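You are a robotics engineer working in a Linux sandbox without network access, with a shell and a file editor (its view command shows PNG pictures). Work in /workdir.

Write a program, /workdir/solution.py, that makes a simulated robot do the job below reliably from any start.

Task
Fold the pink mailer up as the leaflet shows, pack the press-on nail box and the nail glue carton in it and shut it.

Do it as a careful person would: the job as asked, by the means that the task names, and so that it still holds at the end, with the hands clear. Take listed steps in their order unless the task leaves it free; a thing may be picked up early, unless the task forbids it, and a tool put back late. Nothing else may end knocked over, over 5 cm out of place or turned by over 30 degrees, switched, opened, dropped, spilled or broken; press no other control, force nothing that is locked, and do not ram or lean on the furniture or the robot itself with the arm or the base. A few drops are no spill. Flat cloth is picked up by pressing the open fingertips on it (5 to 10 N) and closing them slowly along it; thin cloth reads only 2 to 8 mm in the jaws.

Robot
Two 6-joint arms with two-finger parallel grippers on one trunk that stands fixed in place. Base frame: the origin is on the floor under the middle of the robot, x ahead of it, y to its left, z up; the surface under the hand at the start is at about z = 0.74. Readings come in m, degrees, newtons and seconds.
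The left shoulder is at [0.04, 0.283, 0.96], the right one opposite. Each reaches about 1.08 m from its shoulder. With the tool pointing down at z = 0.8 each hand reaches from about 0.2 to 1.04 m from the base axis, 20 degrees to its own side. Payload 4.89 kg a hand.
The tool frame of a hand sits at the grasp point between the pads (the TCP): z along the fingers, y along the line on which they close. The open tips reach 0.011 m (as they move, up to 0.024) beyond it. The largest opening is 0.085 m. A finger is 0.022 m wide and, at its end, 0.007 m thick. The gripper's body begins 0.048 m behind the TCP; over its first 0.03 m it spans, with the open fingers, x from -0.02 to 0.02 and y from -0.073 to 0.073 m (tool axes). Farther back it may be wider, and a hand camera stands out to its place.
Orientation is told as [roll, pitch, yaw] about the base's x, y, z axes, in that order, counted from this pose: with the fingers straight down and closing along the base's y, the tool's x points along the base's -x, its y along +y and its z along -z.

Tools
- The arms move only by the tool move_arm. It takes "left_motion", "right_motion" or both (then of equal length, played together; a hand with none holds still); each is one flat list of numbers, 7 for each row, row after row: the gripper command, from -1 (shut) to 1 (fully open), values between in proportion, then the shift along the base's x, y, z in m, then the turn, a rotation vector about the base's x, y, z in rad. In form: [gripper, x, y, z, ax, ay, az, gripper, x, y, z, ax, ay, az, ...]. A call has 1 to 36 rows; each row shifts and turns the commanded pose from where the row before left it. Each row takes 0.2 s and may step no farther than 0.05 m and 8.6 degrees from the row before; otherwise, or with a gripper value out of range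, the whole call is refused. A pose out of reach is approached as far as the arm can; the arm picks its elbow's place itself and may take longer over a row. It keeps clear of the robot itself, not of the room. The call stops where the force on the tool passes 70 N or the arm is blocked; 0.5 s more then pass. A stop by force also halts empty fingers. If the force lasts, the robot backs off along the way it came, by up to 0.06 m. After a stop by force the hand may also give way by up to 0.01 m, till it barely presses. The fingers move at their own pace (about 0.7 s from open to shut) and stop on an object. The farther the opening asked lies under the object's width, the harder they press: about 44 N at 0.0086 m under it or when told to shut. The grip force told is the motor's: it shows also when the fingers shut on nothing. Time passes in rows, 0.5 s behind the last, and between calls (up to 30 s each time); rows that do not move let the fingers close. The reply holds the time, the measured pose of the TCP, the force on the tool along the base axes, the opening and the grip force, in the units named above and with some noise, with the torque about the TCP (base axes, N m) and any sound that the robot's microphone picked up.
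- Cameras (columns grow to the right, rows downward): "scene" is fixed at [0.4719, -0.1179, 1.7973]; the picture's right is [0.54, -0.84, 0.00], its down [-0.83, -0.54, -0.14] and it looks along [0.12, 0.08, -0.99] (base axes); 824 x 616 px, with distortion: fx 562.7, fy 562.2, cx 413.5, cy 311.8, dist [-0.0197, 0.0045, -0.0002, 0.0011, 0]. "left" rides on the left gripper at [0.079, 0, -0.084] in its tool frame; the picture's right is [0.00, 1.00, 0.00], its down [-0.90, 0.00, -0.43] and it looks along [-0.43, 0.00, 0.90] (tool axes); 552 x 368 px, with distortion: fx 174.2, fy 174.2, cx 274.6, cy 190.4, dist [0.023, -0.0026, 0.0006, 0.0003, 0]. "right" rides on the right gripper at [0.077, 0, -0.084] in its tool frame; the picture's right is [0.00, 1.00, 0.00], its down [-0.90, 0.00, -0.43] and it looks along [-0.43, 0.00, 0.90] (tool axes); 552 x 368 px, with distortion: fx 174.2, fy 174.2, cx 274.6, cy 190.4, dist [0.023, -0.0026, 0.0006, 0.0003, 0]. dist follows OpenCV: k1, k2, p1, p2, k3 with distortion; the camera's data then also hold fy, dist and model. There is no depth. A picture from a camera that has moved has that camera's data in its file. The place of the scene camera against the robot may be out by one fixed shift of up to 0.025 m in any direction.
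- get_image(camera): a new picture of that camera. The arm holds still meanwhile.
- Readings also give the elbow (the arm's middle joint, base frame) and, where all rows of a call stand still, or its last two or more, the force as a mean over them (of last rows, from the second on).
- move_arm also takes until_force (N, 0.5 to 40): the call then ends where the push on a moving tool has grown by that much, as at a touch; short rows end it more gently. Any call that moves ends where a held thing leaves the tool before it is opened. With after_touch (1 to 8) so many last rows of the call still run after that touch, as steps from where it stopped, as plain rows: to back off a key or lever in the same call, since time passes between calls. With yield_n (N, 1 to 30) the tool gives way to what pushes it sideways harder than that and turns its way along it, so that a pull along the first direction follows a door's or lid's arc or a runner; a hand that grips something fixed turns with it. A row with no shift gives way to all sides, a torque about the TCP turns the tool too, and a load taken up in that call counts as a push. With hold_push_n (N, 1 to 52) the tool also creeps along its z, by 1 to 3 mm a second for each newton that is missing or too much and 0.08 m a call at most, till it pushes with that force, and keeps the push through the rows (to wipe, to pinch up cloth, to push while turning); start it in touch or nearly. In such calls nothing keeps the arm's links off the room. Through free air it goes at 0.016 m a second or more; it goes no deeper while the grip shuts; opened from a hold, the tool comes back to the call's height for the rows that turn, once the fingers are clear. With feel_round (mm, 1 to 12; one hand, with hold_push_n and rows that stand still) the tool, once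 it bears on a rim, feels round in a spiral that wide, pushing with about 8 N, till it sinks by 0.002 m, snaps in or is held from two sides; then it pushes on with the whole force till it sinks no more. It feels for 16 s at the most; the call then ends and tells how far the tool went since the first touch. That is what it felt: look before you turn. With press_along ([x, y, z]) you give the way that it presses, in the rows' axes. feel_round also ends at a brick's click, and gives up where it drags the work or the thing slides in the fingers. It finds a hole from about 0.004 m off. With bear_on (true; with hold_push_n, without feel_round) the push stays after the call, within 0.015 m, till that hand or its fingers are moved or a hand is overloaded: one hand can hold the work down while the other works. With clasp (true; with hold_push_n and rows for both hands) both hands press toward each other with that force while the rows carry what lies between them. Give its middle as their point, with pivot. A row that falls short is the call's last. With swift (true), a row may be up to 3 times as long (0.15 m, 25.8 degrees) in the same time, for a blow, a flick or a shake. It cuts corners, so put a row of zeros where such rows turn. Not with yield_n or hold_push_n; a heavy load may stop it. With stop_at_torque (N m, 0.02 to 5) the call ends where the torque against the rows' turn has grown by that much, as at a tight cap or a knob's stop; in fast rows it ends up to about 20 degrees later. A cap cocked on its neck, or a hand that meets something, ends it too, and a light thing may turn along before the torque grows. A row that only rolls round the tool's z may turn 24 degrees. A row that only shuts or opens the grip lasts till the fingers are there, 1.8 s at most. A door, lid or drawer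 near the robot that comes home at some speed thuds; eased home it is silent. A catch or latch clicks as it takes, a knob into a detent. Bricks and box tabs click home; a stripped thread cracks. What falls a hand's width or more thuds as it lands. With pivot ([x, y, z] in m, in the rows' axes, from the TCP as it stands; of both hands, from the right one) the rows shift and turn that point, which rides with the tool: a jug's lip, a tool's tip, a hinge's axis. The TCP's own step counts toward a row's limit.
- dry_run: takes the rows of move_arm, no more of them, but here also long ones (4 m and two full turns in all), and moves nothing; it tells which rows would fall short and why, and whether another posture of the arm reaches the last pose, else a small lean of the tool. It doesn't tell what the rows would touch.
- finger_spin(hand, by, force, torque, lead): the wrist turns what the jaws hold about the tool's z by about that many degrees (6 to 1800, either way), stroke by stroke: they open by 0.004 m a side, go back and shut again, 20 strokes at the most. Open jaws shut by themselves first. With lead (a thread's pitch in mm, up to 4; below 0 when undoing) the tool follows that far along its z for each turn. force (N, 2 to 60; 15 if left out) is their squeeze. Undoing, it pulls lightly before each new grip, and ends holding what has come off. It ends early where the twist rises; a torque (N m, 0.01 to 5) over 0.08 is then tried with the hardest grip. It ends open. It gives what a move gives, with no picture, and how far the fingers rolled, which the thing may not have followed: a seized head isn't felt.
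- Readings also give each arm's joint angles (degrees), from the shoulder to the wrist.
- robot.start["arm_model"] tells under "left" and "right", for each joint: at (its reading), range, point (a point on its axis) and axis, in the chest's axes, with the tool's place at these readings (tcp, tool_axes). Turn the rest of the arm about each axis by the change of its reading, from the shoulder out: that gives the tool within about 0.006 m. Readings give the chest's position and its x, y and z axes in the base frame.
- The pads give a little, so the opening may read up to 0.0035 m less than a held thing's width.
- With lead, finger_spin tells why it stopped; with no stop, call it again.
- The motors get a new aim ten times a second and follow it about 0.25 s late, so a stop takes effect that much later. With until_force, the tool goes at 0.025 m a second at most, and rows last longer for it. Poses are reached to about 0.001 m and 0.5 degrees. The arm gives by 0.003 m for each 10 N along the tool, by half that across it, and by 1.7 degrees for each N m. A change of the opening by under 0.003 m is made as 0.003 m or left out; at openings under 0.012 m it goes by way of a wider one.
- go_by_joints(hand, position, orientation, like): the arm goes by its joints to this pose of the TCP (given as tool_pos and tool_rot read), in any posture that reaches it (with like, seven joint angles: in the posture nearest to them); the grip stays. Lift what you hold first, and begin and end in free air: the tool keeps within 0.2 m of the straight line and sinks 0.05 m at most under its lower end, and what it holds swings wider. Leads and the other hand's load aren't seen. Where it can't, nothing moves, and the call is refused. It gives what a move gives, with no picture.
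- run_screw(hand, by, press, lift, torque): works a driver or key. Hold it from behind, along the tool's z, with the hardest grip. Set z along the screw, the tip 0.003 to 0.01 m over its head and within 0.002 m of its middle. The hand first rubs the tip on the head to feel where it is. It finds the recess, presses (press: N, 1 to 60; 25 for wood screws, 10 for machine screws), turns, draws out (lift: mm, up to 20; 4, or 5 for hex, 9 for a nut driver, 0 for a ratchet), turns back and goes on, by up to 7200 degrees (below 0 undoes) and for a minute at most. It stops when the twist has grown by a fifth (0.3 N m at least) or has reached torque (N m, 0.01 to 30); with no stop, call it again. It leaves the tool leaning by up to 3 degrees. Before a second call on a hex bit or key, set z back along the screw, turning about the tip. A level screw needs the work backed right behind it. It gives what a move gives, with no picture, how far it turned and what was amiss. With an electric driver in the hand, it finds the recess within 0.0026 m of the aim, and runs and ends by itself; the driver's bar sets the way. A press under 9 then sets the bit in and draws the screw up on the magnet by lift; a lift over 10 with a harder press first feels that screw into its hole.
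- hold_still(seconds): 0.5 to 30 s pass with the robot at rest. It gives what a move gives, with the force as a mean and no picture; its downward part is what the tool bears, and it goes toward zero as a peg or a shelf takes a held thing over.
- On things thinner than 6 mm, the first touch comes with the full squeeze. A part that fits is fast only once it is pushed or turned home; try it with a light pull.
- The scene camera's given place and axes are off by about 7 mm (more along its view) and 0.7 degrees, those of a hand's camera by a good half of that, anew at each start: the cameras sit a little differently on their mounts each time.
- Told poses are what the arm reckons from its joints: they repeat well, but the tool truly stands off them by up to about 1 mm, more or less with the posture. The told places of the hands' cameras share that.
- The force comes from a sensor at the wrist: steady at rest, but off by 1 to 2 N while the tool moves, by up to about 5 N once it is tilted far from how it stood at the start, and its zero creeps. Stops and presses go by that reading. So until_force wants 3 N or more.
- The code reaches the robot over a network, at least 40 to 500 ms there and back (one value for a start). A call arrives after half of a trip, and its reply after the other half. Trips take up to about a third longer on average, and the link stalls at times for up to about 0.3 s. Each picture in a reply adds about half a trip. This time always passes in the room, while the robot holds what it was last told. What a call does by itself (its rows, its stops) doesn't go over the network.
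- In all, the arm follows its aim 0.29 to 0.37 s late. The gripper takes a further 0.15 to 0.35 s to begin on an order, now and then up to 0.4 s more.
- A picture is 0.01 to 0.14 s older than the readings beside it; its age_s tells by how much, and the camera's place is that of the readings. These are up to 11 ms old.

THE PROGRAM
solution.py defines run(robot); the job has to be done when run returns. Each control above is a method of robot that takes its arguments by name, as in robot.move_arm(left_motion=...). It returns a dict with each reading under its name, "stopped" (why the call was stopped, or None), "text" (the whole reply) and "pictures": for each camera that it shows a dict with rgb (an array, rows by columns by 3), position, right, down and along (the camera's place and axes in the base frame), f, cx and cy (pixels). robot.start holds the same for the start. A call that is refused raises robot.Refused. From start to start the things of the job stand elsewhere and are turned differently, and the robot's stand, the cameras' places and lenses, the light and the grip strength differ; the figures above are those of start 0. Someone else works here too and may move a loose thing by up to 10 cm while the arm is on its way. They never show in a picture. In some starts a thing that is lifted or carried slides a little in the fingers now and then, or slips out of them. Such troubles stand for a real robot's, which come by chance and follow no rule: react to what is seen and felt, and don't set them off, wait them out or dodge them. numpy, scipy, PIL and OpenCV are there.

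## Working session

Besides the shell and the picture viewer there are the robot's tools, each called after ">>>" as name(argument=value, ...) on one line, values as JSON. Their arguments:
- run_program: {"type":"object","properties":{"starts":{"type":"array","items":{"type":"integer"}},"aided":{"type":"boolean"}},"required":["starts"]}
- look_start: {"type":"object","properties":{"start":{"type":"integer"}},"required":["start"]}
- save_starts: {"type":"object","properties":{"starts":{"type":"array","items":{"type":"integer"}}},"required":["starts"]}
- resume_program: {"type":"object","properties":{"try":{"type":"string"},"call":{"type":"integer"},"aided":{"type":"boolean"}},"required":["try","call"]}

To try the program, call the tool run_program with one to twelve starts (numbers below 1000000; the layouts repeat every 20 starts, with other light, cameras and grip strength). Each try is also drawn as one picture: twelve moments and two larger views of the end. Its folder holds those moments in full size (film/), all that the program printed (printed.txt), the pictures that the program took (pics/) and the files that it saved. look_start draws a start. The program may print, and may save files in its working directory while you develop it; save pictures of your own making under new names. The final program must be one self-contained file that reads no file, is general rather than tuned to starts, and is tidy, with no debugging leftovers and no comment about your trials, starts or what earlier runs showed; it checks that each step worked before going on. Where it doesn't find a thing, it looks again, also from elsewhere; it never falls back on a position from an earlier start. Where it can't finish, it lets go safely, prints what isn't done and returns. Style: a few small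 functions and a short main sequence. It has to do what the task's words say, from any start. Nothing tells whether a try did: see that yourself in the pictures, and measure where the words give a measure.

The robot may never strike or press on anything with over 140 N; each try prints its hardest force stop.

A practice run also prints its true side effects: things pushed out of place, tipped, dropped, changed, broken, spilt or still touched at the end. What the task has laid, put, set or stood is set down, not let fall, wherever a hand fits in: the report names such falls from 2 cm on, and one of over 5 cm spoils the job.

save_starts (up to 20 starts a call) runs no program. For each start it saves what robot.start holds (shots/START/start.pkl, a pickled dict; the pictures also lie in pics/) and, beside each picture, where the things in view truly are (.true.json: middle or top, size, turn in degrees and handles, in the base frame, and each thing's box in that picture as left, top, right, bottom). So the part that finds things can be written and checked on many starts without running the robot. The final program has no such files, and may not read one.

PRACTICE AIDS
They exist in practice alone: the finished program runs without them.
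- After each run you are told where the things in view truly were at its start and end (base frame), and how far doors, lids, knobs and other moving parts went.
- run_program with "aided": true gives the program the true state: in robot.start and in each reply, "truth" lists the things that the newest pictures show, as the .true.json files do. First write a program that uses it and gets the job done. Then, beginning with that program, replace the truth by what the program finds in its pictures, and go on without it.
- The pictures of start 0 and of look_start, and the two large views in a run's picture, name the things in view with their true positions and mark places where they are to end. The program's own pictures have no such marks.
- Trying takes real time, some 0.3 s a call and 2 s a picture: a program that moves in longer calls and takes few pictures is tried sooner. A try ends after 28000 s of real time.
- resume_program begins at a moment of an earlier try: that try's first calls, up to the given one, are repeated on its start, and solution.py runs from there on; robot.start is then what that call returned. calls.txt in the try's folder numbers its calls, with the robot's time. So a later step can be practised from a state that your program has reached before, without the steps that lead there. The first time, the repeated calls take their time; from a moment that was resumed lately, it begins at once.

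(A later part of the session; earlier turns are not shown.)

```bash
cd /workdir; wc -l dev/f/*
```

```text
   36 dev/f/0_head.py
  229 dev/f/1_see.py
  162 dev/f/2_move.py
  476 dev/f/3_steps.py
   53 dev/f/4_main.py
   66 dev/f/9_dev.py
 1022 total
```

```bash
cd /workdir; cat dev/f/0_head.py dev/f/2_move.py
```

```text
"""Folds the pink mailer, packs the nail box and the glue carton in it and shuts it.

Lengths are in mm and angles in degrees. Places on the mailer count from the middle of its floor: u toward the lid,
v to its left, z up. The hands are named by their side, 1 (left) or -1; in a hand's poses w = side * v, so that one
path serves either hand. After each step both hand cameras look, a jointed model of the blank is fitted to their
pictures, and the next step is the first one that the mailer still lacks.
"""
import itertools
import re
from collections import Counter, namedtuple

import cv2
import numpy as np
from scipy.spatial.transform import Rotation

HANDS = {1: 'left', -1: 'right'}
TABLE = 740
DOWN = np.diag([-1., 1., -1.])
Good = namedtuple('Good', 'name length width to spin out drop')
GOODS = {-1: Good('nail glue carton', 85, 40, (2, 50), 0, -12, 4), 1: Good('press-on nail box', 100, 54, (-2, 23), -90, 0, 12)}


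class Setback(Exception):
    """A step cannot go on."""


def sin(angle):
    return np.sin(np.radians(angle))


def cos(angle):
    return np.cos(np.radians(angle))


def turn(axes, *angles):
    return Rotation.from_euler(axes, angles if len(axes) > 1 else angles[0], degrees=True).as_matrix()


# ---------------------------------------------------------------- moving

def pose(u, w, z, out=0, back=0, spin=0, gap=0, x=0, y=0, swing=0):
    """A hand's pose as (place, axes, opening), by the middle of its fingertips or a point (x, y) beside it.

    From pointing down the hand spins about itself, leans out to its side and back toward the lid, and swings about z.
    """
    R = turn('z', -swing) @ turn('zxy', spin, -out, back) @ DOWN
    tips = np.sqrt(57.5**2-(gap/2-5.7)**2)-33.2
    return np.array([u, w, z])-R @ [x, y, tips], R, gap


def beside(point, normal, clear=0, **lean):
    """Pose of the shut fingers when their tip touches the card at this point of its middle plane."""
    half = abs(np.array(normal) @ pose(0, 0, 0, **lean)[1][:, :2]) @ [11, 7]
    return pose(*np.add(point, np.multiply(normal, 1.5+clear+half)), **lean)


def raised(p, height, along=0):
    return p[0]+[0, 0, height]-along*p[1][:, 2], p[1], p[2]


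def gripping(p, *gaps):
    return [(*p[:2], gap) for gap in gaps]


def in_steps(ways, step):
    """Fills poses into the hands' ways, so that no step is longer than a row may be."""
    filled = {s: way[:1] for s, way in ways.items()}
    for i in range(1, max(map(len, ways.values()))):
        legs = {s: (way[i][0]-way[i-1][0], Rotation.from_matrix(way[i][1] @ way[i-1][1].T)) for s, way in ways.items()}
        n = int(max(max(np.linalg.norm(shift)/step, twist.magnitude()/0.148) for shift, twist in legs.values())-1e-6)+1
        for s, (shift, twist) in legs.items():
            p, R, _ = ways[s][i-1]
            filled[s] += [(p+shift*k/n, (twist**(k/n)).as_matrix() @ R, ways[s][i][2]) for k in range(1, n+1)]
    return filled


def rows(way):
    return [float(x) for (p0, R0, _), (p, R, gap) in zip(way, way[1:])
            for x in (gap/42.5-1, *(p-p0)/1000, *Rotation.from_matrix(R @ R0.T).as_rotvec())]


class Job:
    """The robot, and what is known of the mailer and the goods."""

    def __init__(self, robot):
        self.robot, self.reading, self.clicked = robot, robot.start, False
        self.aim = {s: (*self.measured(s), 85.) for s in HANDS}
        self.level = dict.fromkeys(HANDS, 0.)
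        self.state = dict.fromkeys([*PLACE, 'tilt', *CREASES, *MOUNTS], 0.)
        self.home, self.goods, self.packed = None, {}, dict.fromkeys(HANDS, False)

    def read(self, side, name):
        return np.array(self.reading[f'{HANDS[side]}_{name}'])

    def measured(self, side):
        return self.read(side, 'tool_pos')*1000, turn('xyz', *self.read(side, 'tool_rot')) @ DOWN

    def opening(self, side):
        return self.read(side, 'opening')*1000

    def frame(self, side):
        """Origin and axes in which this hand's poses are given."""
        axes = turn('z', self.state['yaw']) @ np.diag([1, side, 1])
        return np.array([self.state['x'], self.state['y'], TABLE+self.level[side]]), axes

    def force(self, side):
        return self.read(side, 'wrist_force') @ self.frame(side)[1]

    def to_base(self, side, p):
        origin, axes = self.frame(side)
        return origin+axes @ p[0], axes @ p[1] @ np.diag([1, side, 1]), p[2]

    def held(self, side):
        """The pose that this hand was last told."""
        (origin, axes), (p, R, gap) = self.frame(side), self.aim[side]
        return (p-origin) @ axes, axes.T @ R @ np.diag([1, side, 1]), gap

    def settle(self, side):
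        self.aim[side] = (*self.measured(side), self.aim[side][2])

    def go(self, paths, step=45.):
        """Moves each named hand through its list of poses, in rows no longer than step."""
        count = max(map(len, paths.values()))
        ways = {s: [self.to_base(s, p) for p in path+path[-1:]*(count-len(path))] for s, path in paths.items()}
        for _ in range(12):
            before, done = dict(self.aim), 36
            ways = {s: way[1:] for s, way in in_steps({s: [before[s]]+way for s, way in ways.items()}, step).items()}
            self.reading = self.robot.move_arm(**{f'{HANDS[s]}_motion': rows([before[s]]+way[:done]) for s, way in ways.items()})
            self.aim.update({s: way[:done][-1] for s, way in ways.items()})
            text, stop = self.reading['text'], self.reading['stopped']
            self.clicked |= 'click' in text
            for s in HANDS:
                if stop or s in ways and re.search(HANDS[s]+'.*short', text):
                    self.settle(s)
            if stop and 'left the tool' not in stop:
                raise Setback(stop)
            if stop:  # card that slides off a pushing finger stops the call too: go on from that row
                done, count = int(re.search(r'row (\d+)', stop)[1])-1, max(map(len, ways.values()))
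                ways = {s: ways.get(s, [before[s]]*count) for s in HANDS}
            ways = {s: way[done:] for s, way in ways.items()}
            if not any(ways.values()):
                return
        raise Setback('a move was stopped again and again')

    def picture(self, side):
        reply = self.robot.get_image(camera=HANDS[side])
        self.clicked |= 'click' in reply['text']
        return View(reply['pictures'][HANDS[side]], side, self.measured(side))


# ---------------------------------------------------------------- looking

OBLIQUE = pose(-40, 110, 235, out=20, back=-15, spin=-45, gap=85)
CROSSWISE = pose(20, 130, 200, out=15, spin=-135, gap=85)
HIGH = pose(0, 190, 310, gap=85)


def views_from(job, p, sides=HANDS):
    """Pictures from this pose over the mailer, taken square to the robot whichever way the mailer lies."""
    yaw, job.state['yaw'] = job.state['yaw'], 0
    try:
        job.go({s: [p] for s in sides})
    finally:
        job.state['yaw'] = yaw
    return [job.picture(s) for s in sides]


def survey(job):
    """Finds the flat blank and the goods, learns from the blank how the cameras sit, and picks a place to work."""
    for x, y in ((500, 0), (400, 0), (600, 0), (500, 130), (500, -130)):
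        job.state.update(x=x, y=y)
        views = views_from(job, HIGH)
        score, *place = spot(views, job.state, lambda view: view.pink, OUTLINES.values(), 3, (x, y), 400, 6, range(-180, 180, 4))
        if score < 0.6:
            continue
        job.state.update(zip(PLACE, place))
        views += views_from(job, CROSSWISE)+views_from(job, OBLIQUE)
        state, share = refine(views, job.state, {**PLACE, **MOUNTS}, (16, 12, 8, 5, 3, 3, 2))
        job.goods = {s: spot_good(views[:2], state, s, (x, y), 550) for s in HANDS}
        if share > 0.8 and all(place is not None for place in job.goods.values()):
            job.state, job.first_x = state, state['x']
            job.home = np.array([np.clip(490, state['x']-65, state['x']+70), (job.goods[1][1]+job.goods[-1][1])/2])
            return
    raise Setback('the flat mailer and both goods were not found')


def look(job, hoped, sides=HANDS):
    """Finds the mailer's place and creases anew; with both hands free, also from elsewhere if need be."""
    views = views_from(job, OBLIQUE, sides)
    state, share = follow(views, job.state, hoped)
    for p in (None, HIGH, CROSSWISE)[:3 if len(sides) > 1 else 1]:
        if share < 0.7:
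            views = views_from(job, p)+views_from(job, OBLIQUE) if p else views
            moved = search(views, {**job.state, **hoped})
            state, share = follow(views, {**job.state, **{key: moved[key] for key in PLACE}}, hoped)
    if share < 0.5:
        raise Setback('the mailer is not to be made out')
    job.state = {**state, 'tilt': 0}
```

```bash
cd /workdir; cat dev/f/3_steps.py dev/f/4_main.py
```

```text
# ---------------------------------------------------------------- front and back wall

def on_floor(u, w, **lean):
    return beside((u, w, 1.5), (0, 0, 1), **lean)


def pin(job, side, p, force=32):
    """Comes down at this pose and presses with about this force."""
    job.go({side: [raised(p, 12, 15)]+[raised(p, 3)]*3})
    free, depth = job.force(side)[2], 0
    for _ in range(4):
        missing = force-(job.force(side)[2]-free)
        if missing < 4:
            break
        depth += 0.3*missing
        job.go({side: [raised(p, -depth)]*2}, step=3)


def unpin(p):
    return [raised(p, 3), raised(p, 15), raised(p, 25, 15)]


def lift_front(job, side, angles, lower):
    """Feels for the table, then lifts the front wall by friction on its edge; tells how far the edge came along."""
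    def edge(angle, depth):
        r = 58.5-depth
        return pose(-54-r*cos(angle)-1.5*sin(angle), 24, max(0, r*sin(angle)-lower), x=-11)
    def push():
        return (free-job.force(side))[0]
    start = edge(0, -9)
    job.go({side: [raised(start, 4)]*4})
    free, depth = job.force(side), 0
    job.go({side: [raised(start, z) for z in (2, 0, -1.5, -2.5, -2.5, -2.5, -2.5)]})
    job.level[side] += 0.38*(job.force(side)-free)[2]-2.7
    job.go({side: [start]})
    while push() < 13 and depth < 18:
        depth += np.clip((15-push())/2, 2, 5)
        job.go({side: [edge(0, depth)]*3}, step=6)
    for angle in angles:
        job.go({side: [edge(angle, depth)]*3})
        if push() < 3:
            break
    job.go({side: [edge(angle/2, depth), edge(angle/2-3, depth/2), edge(angle/2-3, -10)]})
    return angle


def raise_front(job):
    """Pins the floor, lifts the front wall till a fingertip fits under it, and bends it up."""
    def behind(angle, r=57):
        lean = min(25, angle/4)
        under = 12*np.array([sin(lean), -cos(lean)] if angle < 90-lean else [cos(angle), -sin(angle)])
        u, z = under+[-54-r*cos(angle)-1.5*sin(angle), 1.5+r*sin(angle)-1.5*cos(angle)]
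        return pose(u, 24, max(z, 2), back=-lean, x=-11)
    side, hold = -1 if job.state['yaw'] > 0 else 1, on_floor(3, -24, back=30, gap=85)
    job.go({side: [pose(-130, 90, 120), pose(-130, 50, 50)], -side: [pose(20, 60, 150, back=15, gap=85), raised(hold, 40, 30)]})
    pin(job, -side, hold, 40)
    if job.state['front'] < 5:
        lift_front(job, side, (2, 4, 7, 11, 14, 17, 20, 22), 0)
    if job.state['front'] < 13:
        any(lift_front(job, side, (7, 10, 14, 18, 22, 27, 32, 38, 42), 4) > 40 for _ in range(2))
    job.go({side: [pose(-123, 24, 3, x=-11)]+[behind(t) for t in (12, 18, 25, 33, 42, 52, 63, 75, 88, 100, 106, 106)]})
    job.go({side: [behind(80), behind(55, 60), behind(35, 75), pose(-130, 80, 110)], -side: [job.held(-side)]*2+unpin(hold)[:2]})
    job.go({-side: [raised(hold, 80, 30), pose(10, 90, 170, gap=85)]})
    return {'front': 49}


def on_front(angle, r=25, gap=0, roll=0, pivot=190, lift=0):
    """Pose in which the jaws hold the front wall at this angle; roll tips the mailer about this hand's side."""
    p, R, gap = pose(-54-r*cos(angle), 14, 1.5+r*sin(angle), back=angle-90, spin=-90, gap=gap)
    tip, pivot = turn('x', -roll), np.array([0, pivot, 0])
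    return pivot+tip @ (p-pivot)+[0, -300*(1-cos(roll)), lift], tip @ R, gap


def check_front(job, side):
    if not 1.2 < job.opening(side) < 7:
        raise Setback('the front wall is not in the jaws')


def take_front(job, side, angle):
    job.go({side: [on_front(angle, r, 46) for r in (115, 68, 25, 25)]+gripping(on_front(angle), 28, 10, 0, 0, 0, 0, 0)})
    check_front(job, side)


def leave_front(job, side, angle):
    job.go({side: [on_front(angle)]+[on_front(angle, gap=30)]*4+[on_front(angle, 100, 30)]})


def carry(job, side, x, yaw):
    """Takes the mailer by its front wall and slides it to this distance, between the two goods."""
    angle = np.clip(job.state['front'], 58, 89)
    take_front(job, side, angle)
    job.go({side: [on_front(angle, lift=2)]})
    job.state.update(x=x, y=job.home[1], yaw=yaw)
    job.go({side: [on_front(angle, lift=2), on_front(angle)]}, step=20)
    check_front(job, side)
    return angle


def centre(job):
    side = 1 if job.state['y'] < 0 else -1
    angle = carry(job, side, job.home[0], 0)
    leave_front(job, side, angle-6*(angle < 82))
    return {}


def raise_back(job):
    """Tips the blank so that a finger gets under the lid's far end, pins the floor and swings lid and back wall up."""
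    def hook(angle, r=196, w=76, depth=22, out=58, back=0, swing=0):
        point, normal = (54+r*cos(angle), w, 1.5+r*sin(angle)), (sin(angle), 0, -cos(angle))
        return raised(beside(point, normal, out=out, back=back, spin=90, swing=swing), 0, -depth)
    def push(angle, r):
        return hook(angle, r, 48, 0, 10, 14)
    def low(away, z=12):
        return pose(247+away/4, 54+away, z, out=58, spin=90, swing=15)
    side, hold = 1 if job.state['y'] > 0 else -1, on_floor(-22, 14, back=-40, gap=85)
    job.go({side: [pose(60, 220, 190, out=20, gap=40)]})
    carry(job, -side, np.clip(400, job.first_x-30, job.first_x-10), 25*side)
    job.go({-side: [on_front(58, roll=7, lift=4), on_front(58, roll=14, lift=8)],
            side: [pose(170, 220, 120, out=30, spin=45), low(60, 60)]})
    check_front(job, -side)
    job.go({side: [low(40), low(0), low(0)]}, step=25)
    job.go({-side: [on_front(51+roll/2, roll=roll, lift=2) for roll in (10, 6, 3, 0)]})
    leave_front(job, -side, 51)
    look(job, {'tilt': 4.5, 'back': 2, 'front': 49}, [-side])
    job.go({-side: [pose(-75, 14, 105, back=-32, gap=85), raised(hold, 12, 60)]})
    pin(job, -side, hold)
    way = [hook(t, swing=max(0, 25-t)) for t in (12, 16, 21, 27, 34, 42)]
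    way += [hook(50, 198, 76, 22, 54, 0), hook(58, 201, 76, 22, 47, 2), hook(67, 206, 75, 21, 38, 5),
            hook(76, 212, 69, 19, 28, 8), hook(85, 215, 58, 18, 18, 11), hook(94, 216, 50, 16, 10, 14)]
    job.go({side: way+[push(t, 201) for t in (104, 112, 120, 127, 134, 134, 134)]})
    job.go({side: [push(t, 203) for t in (122, 108, 96, 85, 75, 65)]+[push(55, 215), pose(160, 170, 240, spin=45)]})
    job.go({-side: unpin(hold)+[raised(hold, 12, 70)], side: [pose(40, 190, 230, out=20)]})
    return {'back': 60, 'lid': 1}


def bend_front(job):
    """Bends the front wall far over, so that it stays steep."""
    def at(angle, r=45):
        return beside((-54-r*cos(angle), 25, 1.5+r*sin(angle)), (-sin(angle), 0, -cos(angle)), back=-36)
    side, hold = 1 if job.state['y'] < 0 else -1, on_floor(28, 25, back=5, gap=85)
    job.go({side: [pose(-140, 170, 130, back=-20)],
            -side: [pose(-20, 30, 130, back=-15, gap=85), pose(-10, 20, 80, back=-10, gap=85), raised(hold, 40)]})
    pin(job, -side, hold)
    job.go({side: [pose(-135, 25, 40, back=-36)]+[at(t) for t in (35, 47, 60, 75, 90, 105, 120, 130, 133, 133, 133)]})
    job.go({side: [at(110, 47), at(80, 50), at(50, 55), pose(-125, 100, 70, back=-20), pose(-100, 170, 150, out=15)]}, step=30)
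    job.go({-side: unpin(hold)+[pose(-10, 20, 100, gap=85)]})
    return {'front': 67}


# ---------------------------------------------------------------- ears and side walls

def fold_ear(job, side, end, wall, last=166):
    """Pushes the front (end -1) or the back ear in, far enough for it to spring back to about square."""
    def at(angle, clear=0):
        point, normal = hinge+35*(sin(angle)*inward+[0, cos(angle), 0]), -cos(angle)*inward+[0, sin(angle), 0]
        return beside(point, normal, clear, out=45, back=lean*min(angle/90, 1))
    inward, hinge = np.array([-end*sin(wall), 0, cos(wall)]), np.array([end*(54+13*cos(wall)), 90, 1.5+13*sin(wall)])
    lean = -wall/4.5 if end > 0 else (wall-80)*1.6
    first = max(0, job.state['front ear' if end < 0 else 'back ear', side]-25)
    u = end*(84+22*cos(wall)) if first < 20 else at(first, 8)[0][0]
    way = [pose(u, 175, 60, out=45), pose(u, 127, 15, out=45)]+[at(t) for t in (*np.arange(first, last, 20), last, last, 140, 115)]
    job.go({side: way+[at(90, 8), pose(0, 160, 70, out=45)]}, step=30)


def fold_ears(job, side):
    job.go({side: [pose(-70, 190, 140, out=35)]})
    take_front(job, -side, max(70, job.state['front']))
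    job.go({-side: [on_front(80)]})
    fold_ear(job, side, -1, 80)
    fold_ear(job, side, 1, job.state['back'])
    leave_front(job, -side, 70)
    job.go({side: [pose(-30, 190, 150, out=35)]})
    return {('front ear', side): 81, ('back ear', side): 79, 'back': min(job.state['back'], 53)}


def inner_wall(outer, fold, along):
    """Point on the inner wall's face and the face's normal, as (w, z); fold is its angle against the outer wall."""
    def way(angle):
        return np.array([cos(angle), sin(angle)])
    normal = way(outer+fold-90)
    return [93.2, 1.5]+59.2*way(outer)+6.7*way(outer+fold/2)+along*way(outer+fold)+1.5*normal, normal


def under_side(outer, fold=0, clear=0):
    """Pose in which the shut fingers push the side flap."""
    point, normal = inner_wall(outer, fold, min(44, 38+fold/5))
    return beside((-4, *point), (0, *normal), clear-1.5+max(0, 40-outer-fold)/3, out=np.interp(fold, (30, 100), (50, 20)))


def round_side(fold, height=22, extra=1):
    """Pose in which the jaws stand round the outer and the inner wall."""
    inside, outside = inner_wall(90, fold, 50-fold/15)[0], np.array([94.7, height])
    (w, z), (dw, dz) = (inside+outside)/2, outside-inside
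    return pose(0, w, z, out=np.degrees(np.arctan2(-dz, dw)), gap=np.hypot(dw, dz)+extra)


def astride(outer):
    """Pose in which the lower of the open fingers bears on the outer wall near its top."""
    return pose(0, 95.2+48*cos(outer), 48*sin(outer), out=40, gap=85, y=42.5)


def on_ears(wall, dz):
    """Pose in which the two fingers press on the two ears and so bring front and back wall to this angle."""
    u, z = 54+45.3*cos(wall)-41*sin(wall), 3+45.3*sin(wall)+41*cos(wall)
    return pose(0, 94, z+dz, spin=-90, gap=min(85, 2*u-7+(90-wall)/8))


def get_under_side(job, side, wall, pivot):
    """Tips the mailer by its front wall, so that the other hand can get under the side flap."""
    job.go({-side: [on_front(wall, roll=3400/(pivot+210), pivot=pivot, lift=12)], side: [pose(-4, 250, 60, out=50)]})
    check_front(job, -side)
    job.go({side: [pose(-4, w, 10, out=50) for w in (236, 200, 200)]}, step=25)
    job.go({-side: [on_front(wall, roll=5, pivot=pivot, lift=5), on_front(wall, lift=1), on_front(wall)]})
    if job.force(-side)[2] > 9:  # the wall has slid in the jaws: grip it anew
        job.go({-side: gripping(on_front(wall), 14, 14, 14, 14, 0, 0, 0, 0, 0)})
    check_front(job, -side)


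def curl_side(job, side, fold):
    """Bends the inner wall over the upright outer one, then takes both between the open fingers."""
    def lead(outer, fold, clear=0):
        point, normal = inner_wall(outer, fold, 44)
        return pose(0, *point+clear*normal, out=46, gap=74, y=-37)
    job.go({side: [under_side(90, f) for f in (*np.linspace(fold, 112, 9), 112)]}, step=20)
    job.go({side: [under_side(*p) for p in ((85, 90), (70, 70), (55, 58), (42, 45, 15))]+[lead(42, 45, 35)]*4}, step=25)
    job.go({side: [lead(*p) for p in ((46, 55), (55, 61), (65, 68), (75, 76), (83, 83))]+[round_side(90, extra=2)]*2}, step=15)


def lock_side(job, side, fold):
    """Squeezes the inner wall upright and drags it down, with an ever firmer grip, till its tabs click."""
    def at(out=0, gap=0, z=22):
        return gripping(pose(0, 94.7-wide/2, z, out=out, gap=wide), gap)
    job.clicked = False
    job.go({side: [round_side(f) for f in (*np.linspace(fold, 150, 9), 150)]+[pose(0, 84.5, 22, gap=21)]*2})
    for out, gap in [(0, 0)]+[(13, 0), (0, 0), (-8, 0), (0, 13)]*5:
        wide = job.opening(side)
        if wide < 11.5 or job.clicked:
            break
        job.go({side: at(out, gap)*4})
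    wide = 9.6
    for gap, z in ((6, 22), (4, 32), (2, 32), (0, 32)):
        if job.clicked or not 8 < job.opening(side) < 14:
            break
        job.go({side: at(gap=gap, z=z)*6})
        job.go({side: at(gap=gap, z=z-17-(6-gap)*2)*3}, step=4)
        if not job.clicked:
            job.go({side: at(z=14, gap=gap)+at(z=14, gap=13)*4+at(z=32, gap=13)})
    if job.clicked:
        job.go({side: at(gap=30, z=16)*4+at(gap=30, z=100)})
    else:
        way = at(gap=22)*3+[round_side(f, extra=4) for f in (150, 125, 100)]+[astride(t) for t in (90, 65, 40)]
        job.go({side: way+[raised(astride(40), 0, 70)]}, step=20)


def locked(job, side):
    """A side wall stays upright only if its tabs are in their slots."""
    return job.state['outer', side] > 80


def roll_side(job, side):
    """Raises a side flap, rolls it over the ears and locks it, while the other hand keeps front and back wall upright."""
    outer, fold = job.state['outer', side], max(0, job.state['top', side]+job.state['inner', side])
    first, flat, curled = not locked(job, -side), outer < 25, outer >= 25 and fold > 75
    job.go({side: [pose(-20, 240, 150, out=40)]})
    if flat or not first:
        take_front(job, -side, np.clip(job.state['front'], 70, 89))
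    if flat and not first:
        for end in (-1, 1):
            fold_ear(job, side, end, 89, 174)
    if flat:
        get_under_side(job, side, *((80, 190) if first else (89, 95)))
        outer, fold = 18, 0
    elif not curled:
        job.go({side: [under_side(outer, fold, 30), under_side(outer, fold, 6)]}, step=20)
    if flat and first:
        job.go({side: [under_side(t) for t in (18, 26, 36, 48, 60, 72, 84, 90, 90, 70, 50, 33)]})
        leave_front(job, -side, 70)
        outer = 36
        look(job, {('outer', side): outer}, [-side])
    if first:
        job.go({-side: [on_ears(57, 70), on_ears(57, 8)]+[on_ears(t, -2) for t in range(57, 82, 3)]})
    if not curled:
        job.go({side: [under_side(t, fold) for t in np.linspace(outer, 90, 7)]}, step=20)
    if first:
        job.go({-side: [on_ears(t, dz) for t, dz in ((84, -2), (87, -2), (90, -2), (90, -5), (90, -7), (90, -7))]})
    if curled:
        way = [raised(astride(40), 0, 70)]+[astride(t) for t in (40, 40, 50, 62, 75, 90, 90)]
        job.go({side: way+[round_side(fold, 48, 8)]*3+[round_side(fold+12, 48)]*2}, step=15)
    else:
        curl_side(job, side, fold)
    lock_side(job, side, fold+18 if curled else 90)
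    if first:
        job.go({-side: [raised(on_ears(90, 0), z) for z in (3, 15, 60)]})
    else:
        leave_front(job, -side, 89)
    if not job.clicked:
        return {('outer', side): 52, ('top', side): 38, ('inner', side): 70}
    return {('outer', side): 90, ('top', side): 82, ('inner', side): 98, ('front ear', side): 90, ('back ear', side): 90,
            'front': 89, 'back': 89}


# ---------------------------------------------------------------- packing

def lid_angle(job):
    """How far the lid has come down from upright."""
    return job.state['lid']+job.state['back']-90


def on_lid(lid, r, w, front=0):
    """Point r from the lid's hinge and this far before its middle plane."""
    return np.array([55-r*sin(lid)-front*cos(lid), w, 60.5+r*cos(lid)-front*sin(lid)])


def lean_lid(job):
    """Bends the lid back, to make room for a hand in the tray."""
    def at(lid, clear=0):
        return beside(on_lid(lid, 88, 55), (-cos(lid), 0, -sin(lid)), clear, out=8)
    take_front(job, 1, 89)
    way = [pose(-15, 90, 170, out=8), at(0, 22)]+[at(t) for t in (-10, -20, -30, -40, -40, -20)]
    job.go({-1: way+[at(-5, 10), pose(-15, 110, 180, out=8)]}, step=25)
    leave_front(job, 1, 89)
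    return {'lid': -11}


def on_mailer(job, side, place):
    """A good's x, y and yaw as this hand's u, w and spin."""
    origin, axes = job.frame(side)
    return np.array([*(place[:2]-origin[:2]) @ axes[:2, :2], (side*(place[2]-job.state['yaw'])+90) % 180-90])


def seek_good(job, side):
    """Where this side's good lies outside the mailer; looks from above its last place, then round about."""
    u, w, _ = on_mailer(job, side, job.goods[side])
    for u, w in ((u+10, max(w, 190)), (-60, 170), (60, 330), (-110, 60)):
        job.go({side: [pose(u, w, 240, gap=85)]})
        place = spot_good([job.picture(side)], job.state, side, job.frame(side)[0][:2], 520)
        if place is not None and np.any(abs(on_mailer(job, side, place)[:2]) > (55, 95)):
            job.goods[side] = place
            return on_mailer(job, side, place)
    return None


def fetch(job, side):
    """Takes the good by its long sides, once a close look shows it still between the fingers."""
    def at(z, gap):
        return gripping(pose(u, w, z, spin=spin, gap=width), gap)
    width = GOODS[side].width
    for _ in range(3):
        u, w, spin = aim = on_mailer(job, side, job.goods[side])
        job.go({side: at(100, 80)+at(42, 80)})
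        place = spot_good([job.picture(side)], job.state, side, job.goods[side][:2], 130)
        if place is None:
            break
        job.goods[side] = place
        u, w, spin = on_mailer(job, side, place)
        spin = aim[2]+(spin-aim[2]+90) % 180-90
        if np.linalg.norm([u, w, spin]-aim) < 20:
            job.go({side: at(32, 80)+at(9, 80)*2+at(9, width-4)*6})
            check_good(job, side)
            job.go({side: at(30, width-4)+at(110, width-4)})
            return
    raise Setback(f'the {GOODS[side].name} is not where it was')


def check_good(job, side):
    if not -2.5 < job.opening(side)-GOODS[side].width < 3:
        raise Setback(f'the {GOODS[side].name} is not in the jaws')


def put_in(job, side):
    """Brings the good over the tray, allows for how it now sits in the fingers, and sets it down."""
    def at(z, wider=-4, nearer=0):
        return gripping(pose(u-nearer, w, 12+good.drop+z, spin=good.spin, out=good.out, gap=good.width), good.width+wider)
    good = GOODS[side]
    u, w = good.to
    check_good(job, side)
    job.go({side: [pose(-15, 190, 115, spin=good.spin, gap=good.width-4)]})
    check_good(job, side)
    job.go({side: at(85, nearer=8)+at(62)})
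    check_good(job, side)
    place = spot_good([job.picture(side)], job.state, side, job.measured(side)[0][:2], 30, 82+good.drop)
    if place is not None:
        u, w = good.to-np.clip(on_mailer(job, side, place)[:2]-good.to, -15, 15)*abs(np.array([cos(good.spin), sin(good.spin)]))
    job.go({side: at(58)+at(20)+at(0)*2}, step=8)
    job.go({side: at(0, 7)*4+at(30, 7)+at(110, 7, 15)}, step=25)


def pack(job, side):
    found = seek_good(job, side)
    if found is not None:
        u, w, _ = found
        lacking = (200 if u > -10 else 150 if u > -120 else 0)-abs(w)
        if lacking > 0:  # no room for the hand beside the mailer
            job.home[1] = job.state['y']-side*np.sign(w)*(lacking+15)
            return centre(job)
        fetch(job, side)
        put_in(job, side)
    job.go({side: [pose(-15, GOODS[side].to[1], 150, gap=85)]})
    place = spot_good([job.picture(side)], job.state, side, job.frame(side)[0][:2], 70, 20, True)
    job.packed[side] = place is not None and np.all(abs(on_mailer(job, side, place)[:2]) < (35, 70))
    return {}


# ---------------------------------------------------------------- shutting

def fold_wing(job, side):
    """Holds the lid with one hand and bends its wing right over with the other."""
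    def grip(gap, r=91):
        return pose(*on_lid(lid, r, -25), back=-lid, spin=-90, gap=gap)
    def at(angle, s=36, clear=0):
        point, normal = on_lid(lid, 60, 82+s*cos(angle), s*sin(angle)), [cos(angle)*cos(lid), sin(angle), cos(angle)*sin(lid)]
        return beside(point, normal, clear, out=62, back=-lid, swing=np.interp(angle, (0, 120), (6, -16)))
    lid, ready = lid_angle(job), pose(40, 215, 150, out=50)
    job.go({-side: [pose(20, 90, 260, spin=-70, gap=50), grip(50, 185)], side: [pose(-10, 200, 200, out=35), ready]})
    job.go({-side: [grip(50, 120)]+[grip(gap) for gap in (40, 20, 0, 0, 0, 0, 0)], side: [ready]*2+[raised(at(0, clear=12), 0, 40)]})
    job.go({side: [at(0, clear=12)]+[at(t) for t in range(0, 180, 15)]+[at(177, 38, -3)]*3}, step=25)
    job.go({side: [at(160), at(135), at(110), at(90, clear=10), pose(0, 190, 160, out=40)]}, step=30)
    job.go({-side: [grip(30)]*4+[grip(30, 185), pose(20, 90, 260, spin=-70, gap=30)]})
    return {('wing', side): 92}


def open_lid(job, side):
    """Lifts a half-shut lid by its tuck flap, until it stays about upright."""
    def under(lid, w=56, clear=0):
        point, normal = on_lid(lid, 104.6+24*cos(tuck), w, 24*sin(tuck)), (-cos(lid+tuck), 0, -sin(lid+tuck))
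        return beside(point, normal, clear, out=62)
    lid, tuck = lid_angle(job), job.state['tuck']
    job.go({side: [pose(-40, 190, 170, out=45), under(lid, 130, 12), under(lid, 56, 12)]})
    job.go({side: [under(t) for t in (*np.linspace(lid, -25, 10), -25, -10)]+[under(0, 56, 10), under(0, 130, 10)]}, step=20)


def fold_tuck(job, side):
    """Pinches the tuck flap and bends it as far as its crease goes."""
    def at(lid, tuck, gap=0):
        return pose(*on_lid(lid, 104.6+16*cos(tuck), 20, 16*sin(tuck)), out=28, back=-lid-tuck, spin=-90, gap=gap)
    lid, tuck = lid_angle(job), job.state['tuck']
    way = [pose(20, 130, 260, out=25, spin=-70, gap=60), raised(at(lid, tuck, 60), 0, 70)]
    job.go({side: way+[at(lid, tuck, gap) for gap in (60, 40, 20, 0, 0, 0, 0, 0)]})
    job.go({side: [at(min(lid, 70-t), t) for t in (*np.linspace(tuck, 110, 14), 110)]})
    job.go({side: [at(-40+60*k, 110-61*k) for k in (*np.linspace(0, 1, 13), 1)]})
    job.go({side: [at(10, 54)]+[at(3, 57, gap) for gap in (0, 26, 26, 26, 26)]+[raised(at(3, 57, 26), 0, 60)]})


def close_lid(job, side):
    """With one finger on the lid and one on the tuck flap, guides the flap in behind the front wall; presses the lid home."""
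    def corner(lid, tuck):
        rear = on_lid(lid, 80, -40, -1.5)
        front = on_lid(lid, 104.6+31*cos(tuck)+1.5*sin(tuck), -40, 31*sin(tuck)-1.5*cos(tuck))
        du, _, dz = rear-front
        return pose(*(rear+front)/2, back=-np.degrees(np.arctan2(dz, du)), spin=-90, gap=np.hypot(du, dz))
    def top(lid, gap, lean=0, r=80):
        return pose(*on_lid(lid, r, -40, -1.5), back=lean, spin=-90, gap=gap, y=gap/2)
    start = top(min(lid_angle(job), 24)-5, 52, 30)
    job.go({side: [pose(-10, 20, 255, spin=-90, back=15, gap=52), raised(start, 0, 45)]})
    bends = (24, 60), (24, 63), (30, 71), (36, 80), (42, 89), (48, 98), (53, 106), (57, 110), (61, 110)
    job.go({side: [start]+[corner(*bend) for bend in bends]}, step=12)
    job.go({side: [corner(65, 109), corner(69, 106), corner(69, 106), top(71, 48, -8)]+[top(t, 48) for t in (74, 82, 88, 88)]}, step=12)
    job.go({side: [top(88, gap, r=82) for gap in (58, 68, 78, 85, 85, 85)]+[top(t, 85, r=82) for t in (90, 92, 94, 96, 96)]}, step=12)
    job.go({side: [top(88, 85), raised(top(88, 85), 70), pose(-40, 90, 190, gap=85, spin=-60)]})


def shut(job):
    side = -1 if job.state['y'] < 0 else 1
    hold, away = beside((-1, 88.7, 61.2), (0, 0, 1), out=78, spin=90, gap=85), pose(-10, 200, 170, out=35, spin=45, gap=85)
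    job.go({-side: [away, raised(hold, 25, 40)]})
    pin(job, -side, hold, 25)
    if lid_angle(job)+job.state['tuck'] > 68:
        open_lid(job, side)
        look(job, {'lid': -8, 'tuck': 35}, [side])
    fold_tuck(job, side)
    look(job, {'lid': 3, 'tuck': 57}, [side])
    close_lid(job, side)
    job.go({-side: unpin(hold)+[raised(hold, 25, 40), away]})
    return {'lid': 91, 'tuck': 88}


# ---------------------------------------------------------------- the order of the work

def lacking(job):
    """The steps that the mailer still lacks, in the leaflet's order."""
    state, near = job.state, 1 if job.state['y'] > 0 else -1
    loose = not any(locked(job, s) for s in HANDS)
    astray = np.linalg.norm(job.home-[state['x'], state['y']]) > 35 or abs(state['yaw']) > 9
    done = not loose and lid_angle(job) > 84 and all(job.packed.values())
    steps = [(state['front'] < 38, raise_front), (state['back'] < 42, raise_back), (astray, centre), (state['front'] < 59, bend_front)]
    steps += [(loose and min(state['front ear', s], state['back ear', s]) < 66 and state['outer', s] < 25, fold_ears, s)
              for s in (-near, near)]
    steps += [(not locked(job, s), roll_side, s) for s in (near, -near)]
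    steps += [(lid_angle(job) > -6 and not all(job.packed.values()), lean_lid)]+[(not job.packed[s], pack, s) for s in (-1, 1)]
    steps += [(state['wing', s] < 80 and state['tuck'] < 25, fold_wing, s) for s in HANDS]+[(True, shut)]
    return [] if done else [step[1:] for step in steps if step[0]]


def back_off(job):
    """Opens both hands and draws them away, along the fingers and upward."""
    for s in HANDS:
        job.settle(s)
    ways = {s: gripping(job.held(s), *[min(85, job.opening(s)+20)]*4) for s in HANDS}
    job.go({s: way+[raised(way[0], 10, 50), raised(way[0], 90, 60)] for s, way in ways.items()})


def work(job):
    """Takes step after step and looks at what each did; a step that only eases the later ones may be given up."""
    tries, easing = Counter(), {centre: 4, bend_front: 2, lean_lid: 2}
    while steps := [step for step in lacking(job) if tries[step] < easing.get(step[0], np.inf)]:
        action, *side = step = steps[0]
        if tries[step] == 6:
            raise Setback(f'{action.__name__} did not work')
        tries[step] += 1
        try:
            hoped = action(job, *side)
        except Setback as setback:
            print(f'{action.__name__}: {setback}')
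            back_off(job)
            hoped = {}
        look(job, hoped)


def run(robot):
    job = Job(robot)
    try:
        survey(job)
        work(job)
        print('The mailer is folded, packed and shut.')
    except (Setback, robot.Refused) as setback:
        print(f'Gave up: {setback}. Not done:', ', '.join(step[0].__name__ for step in lacking(job)) if job.home is not None else 'all')
        back_off(job)
```

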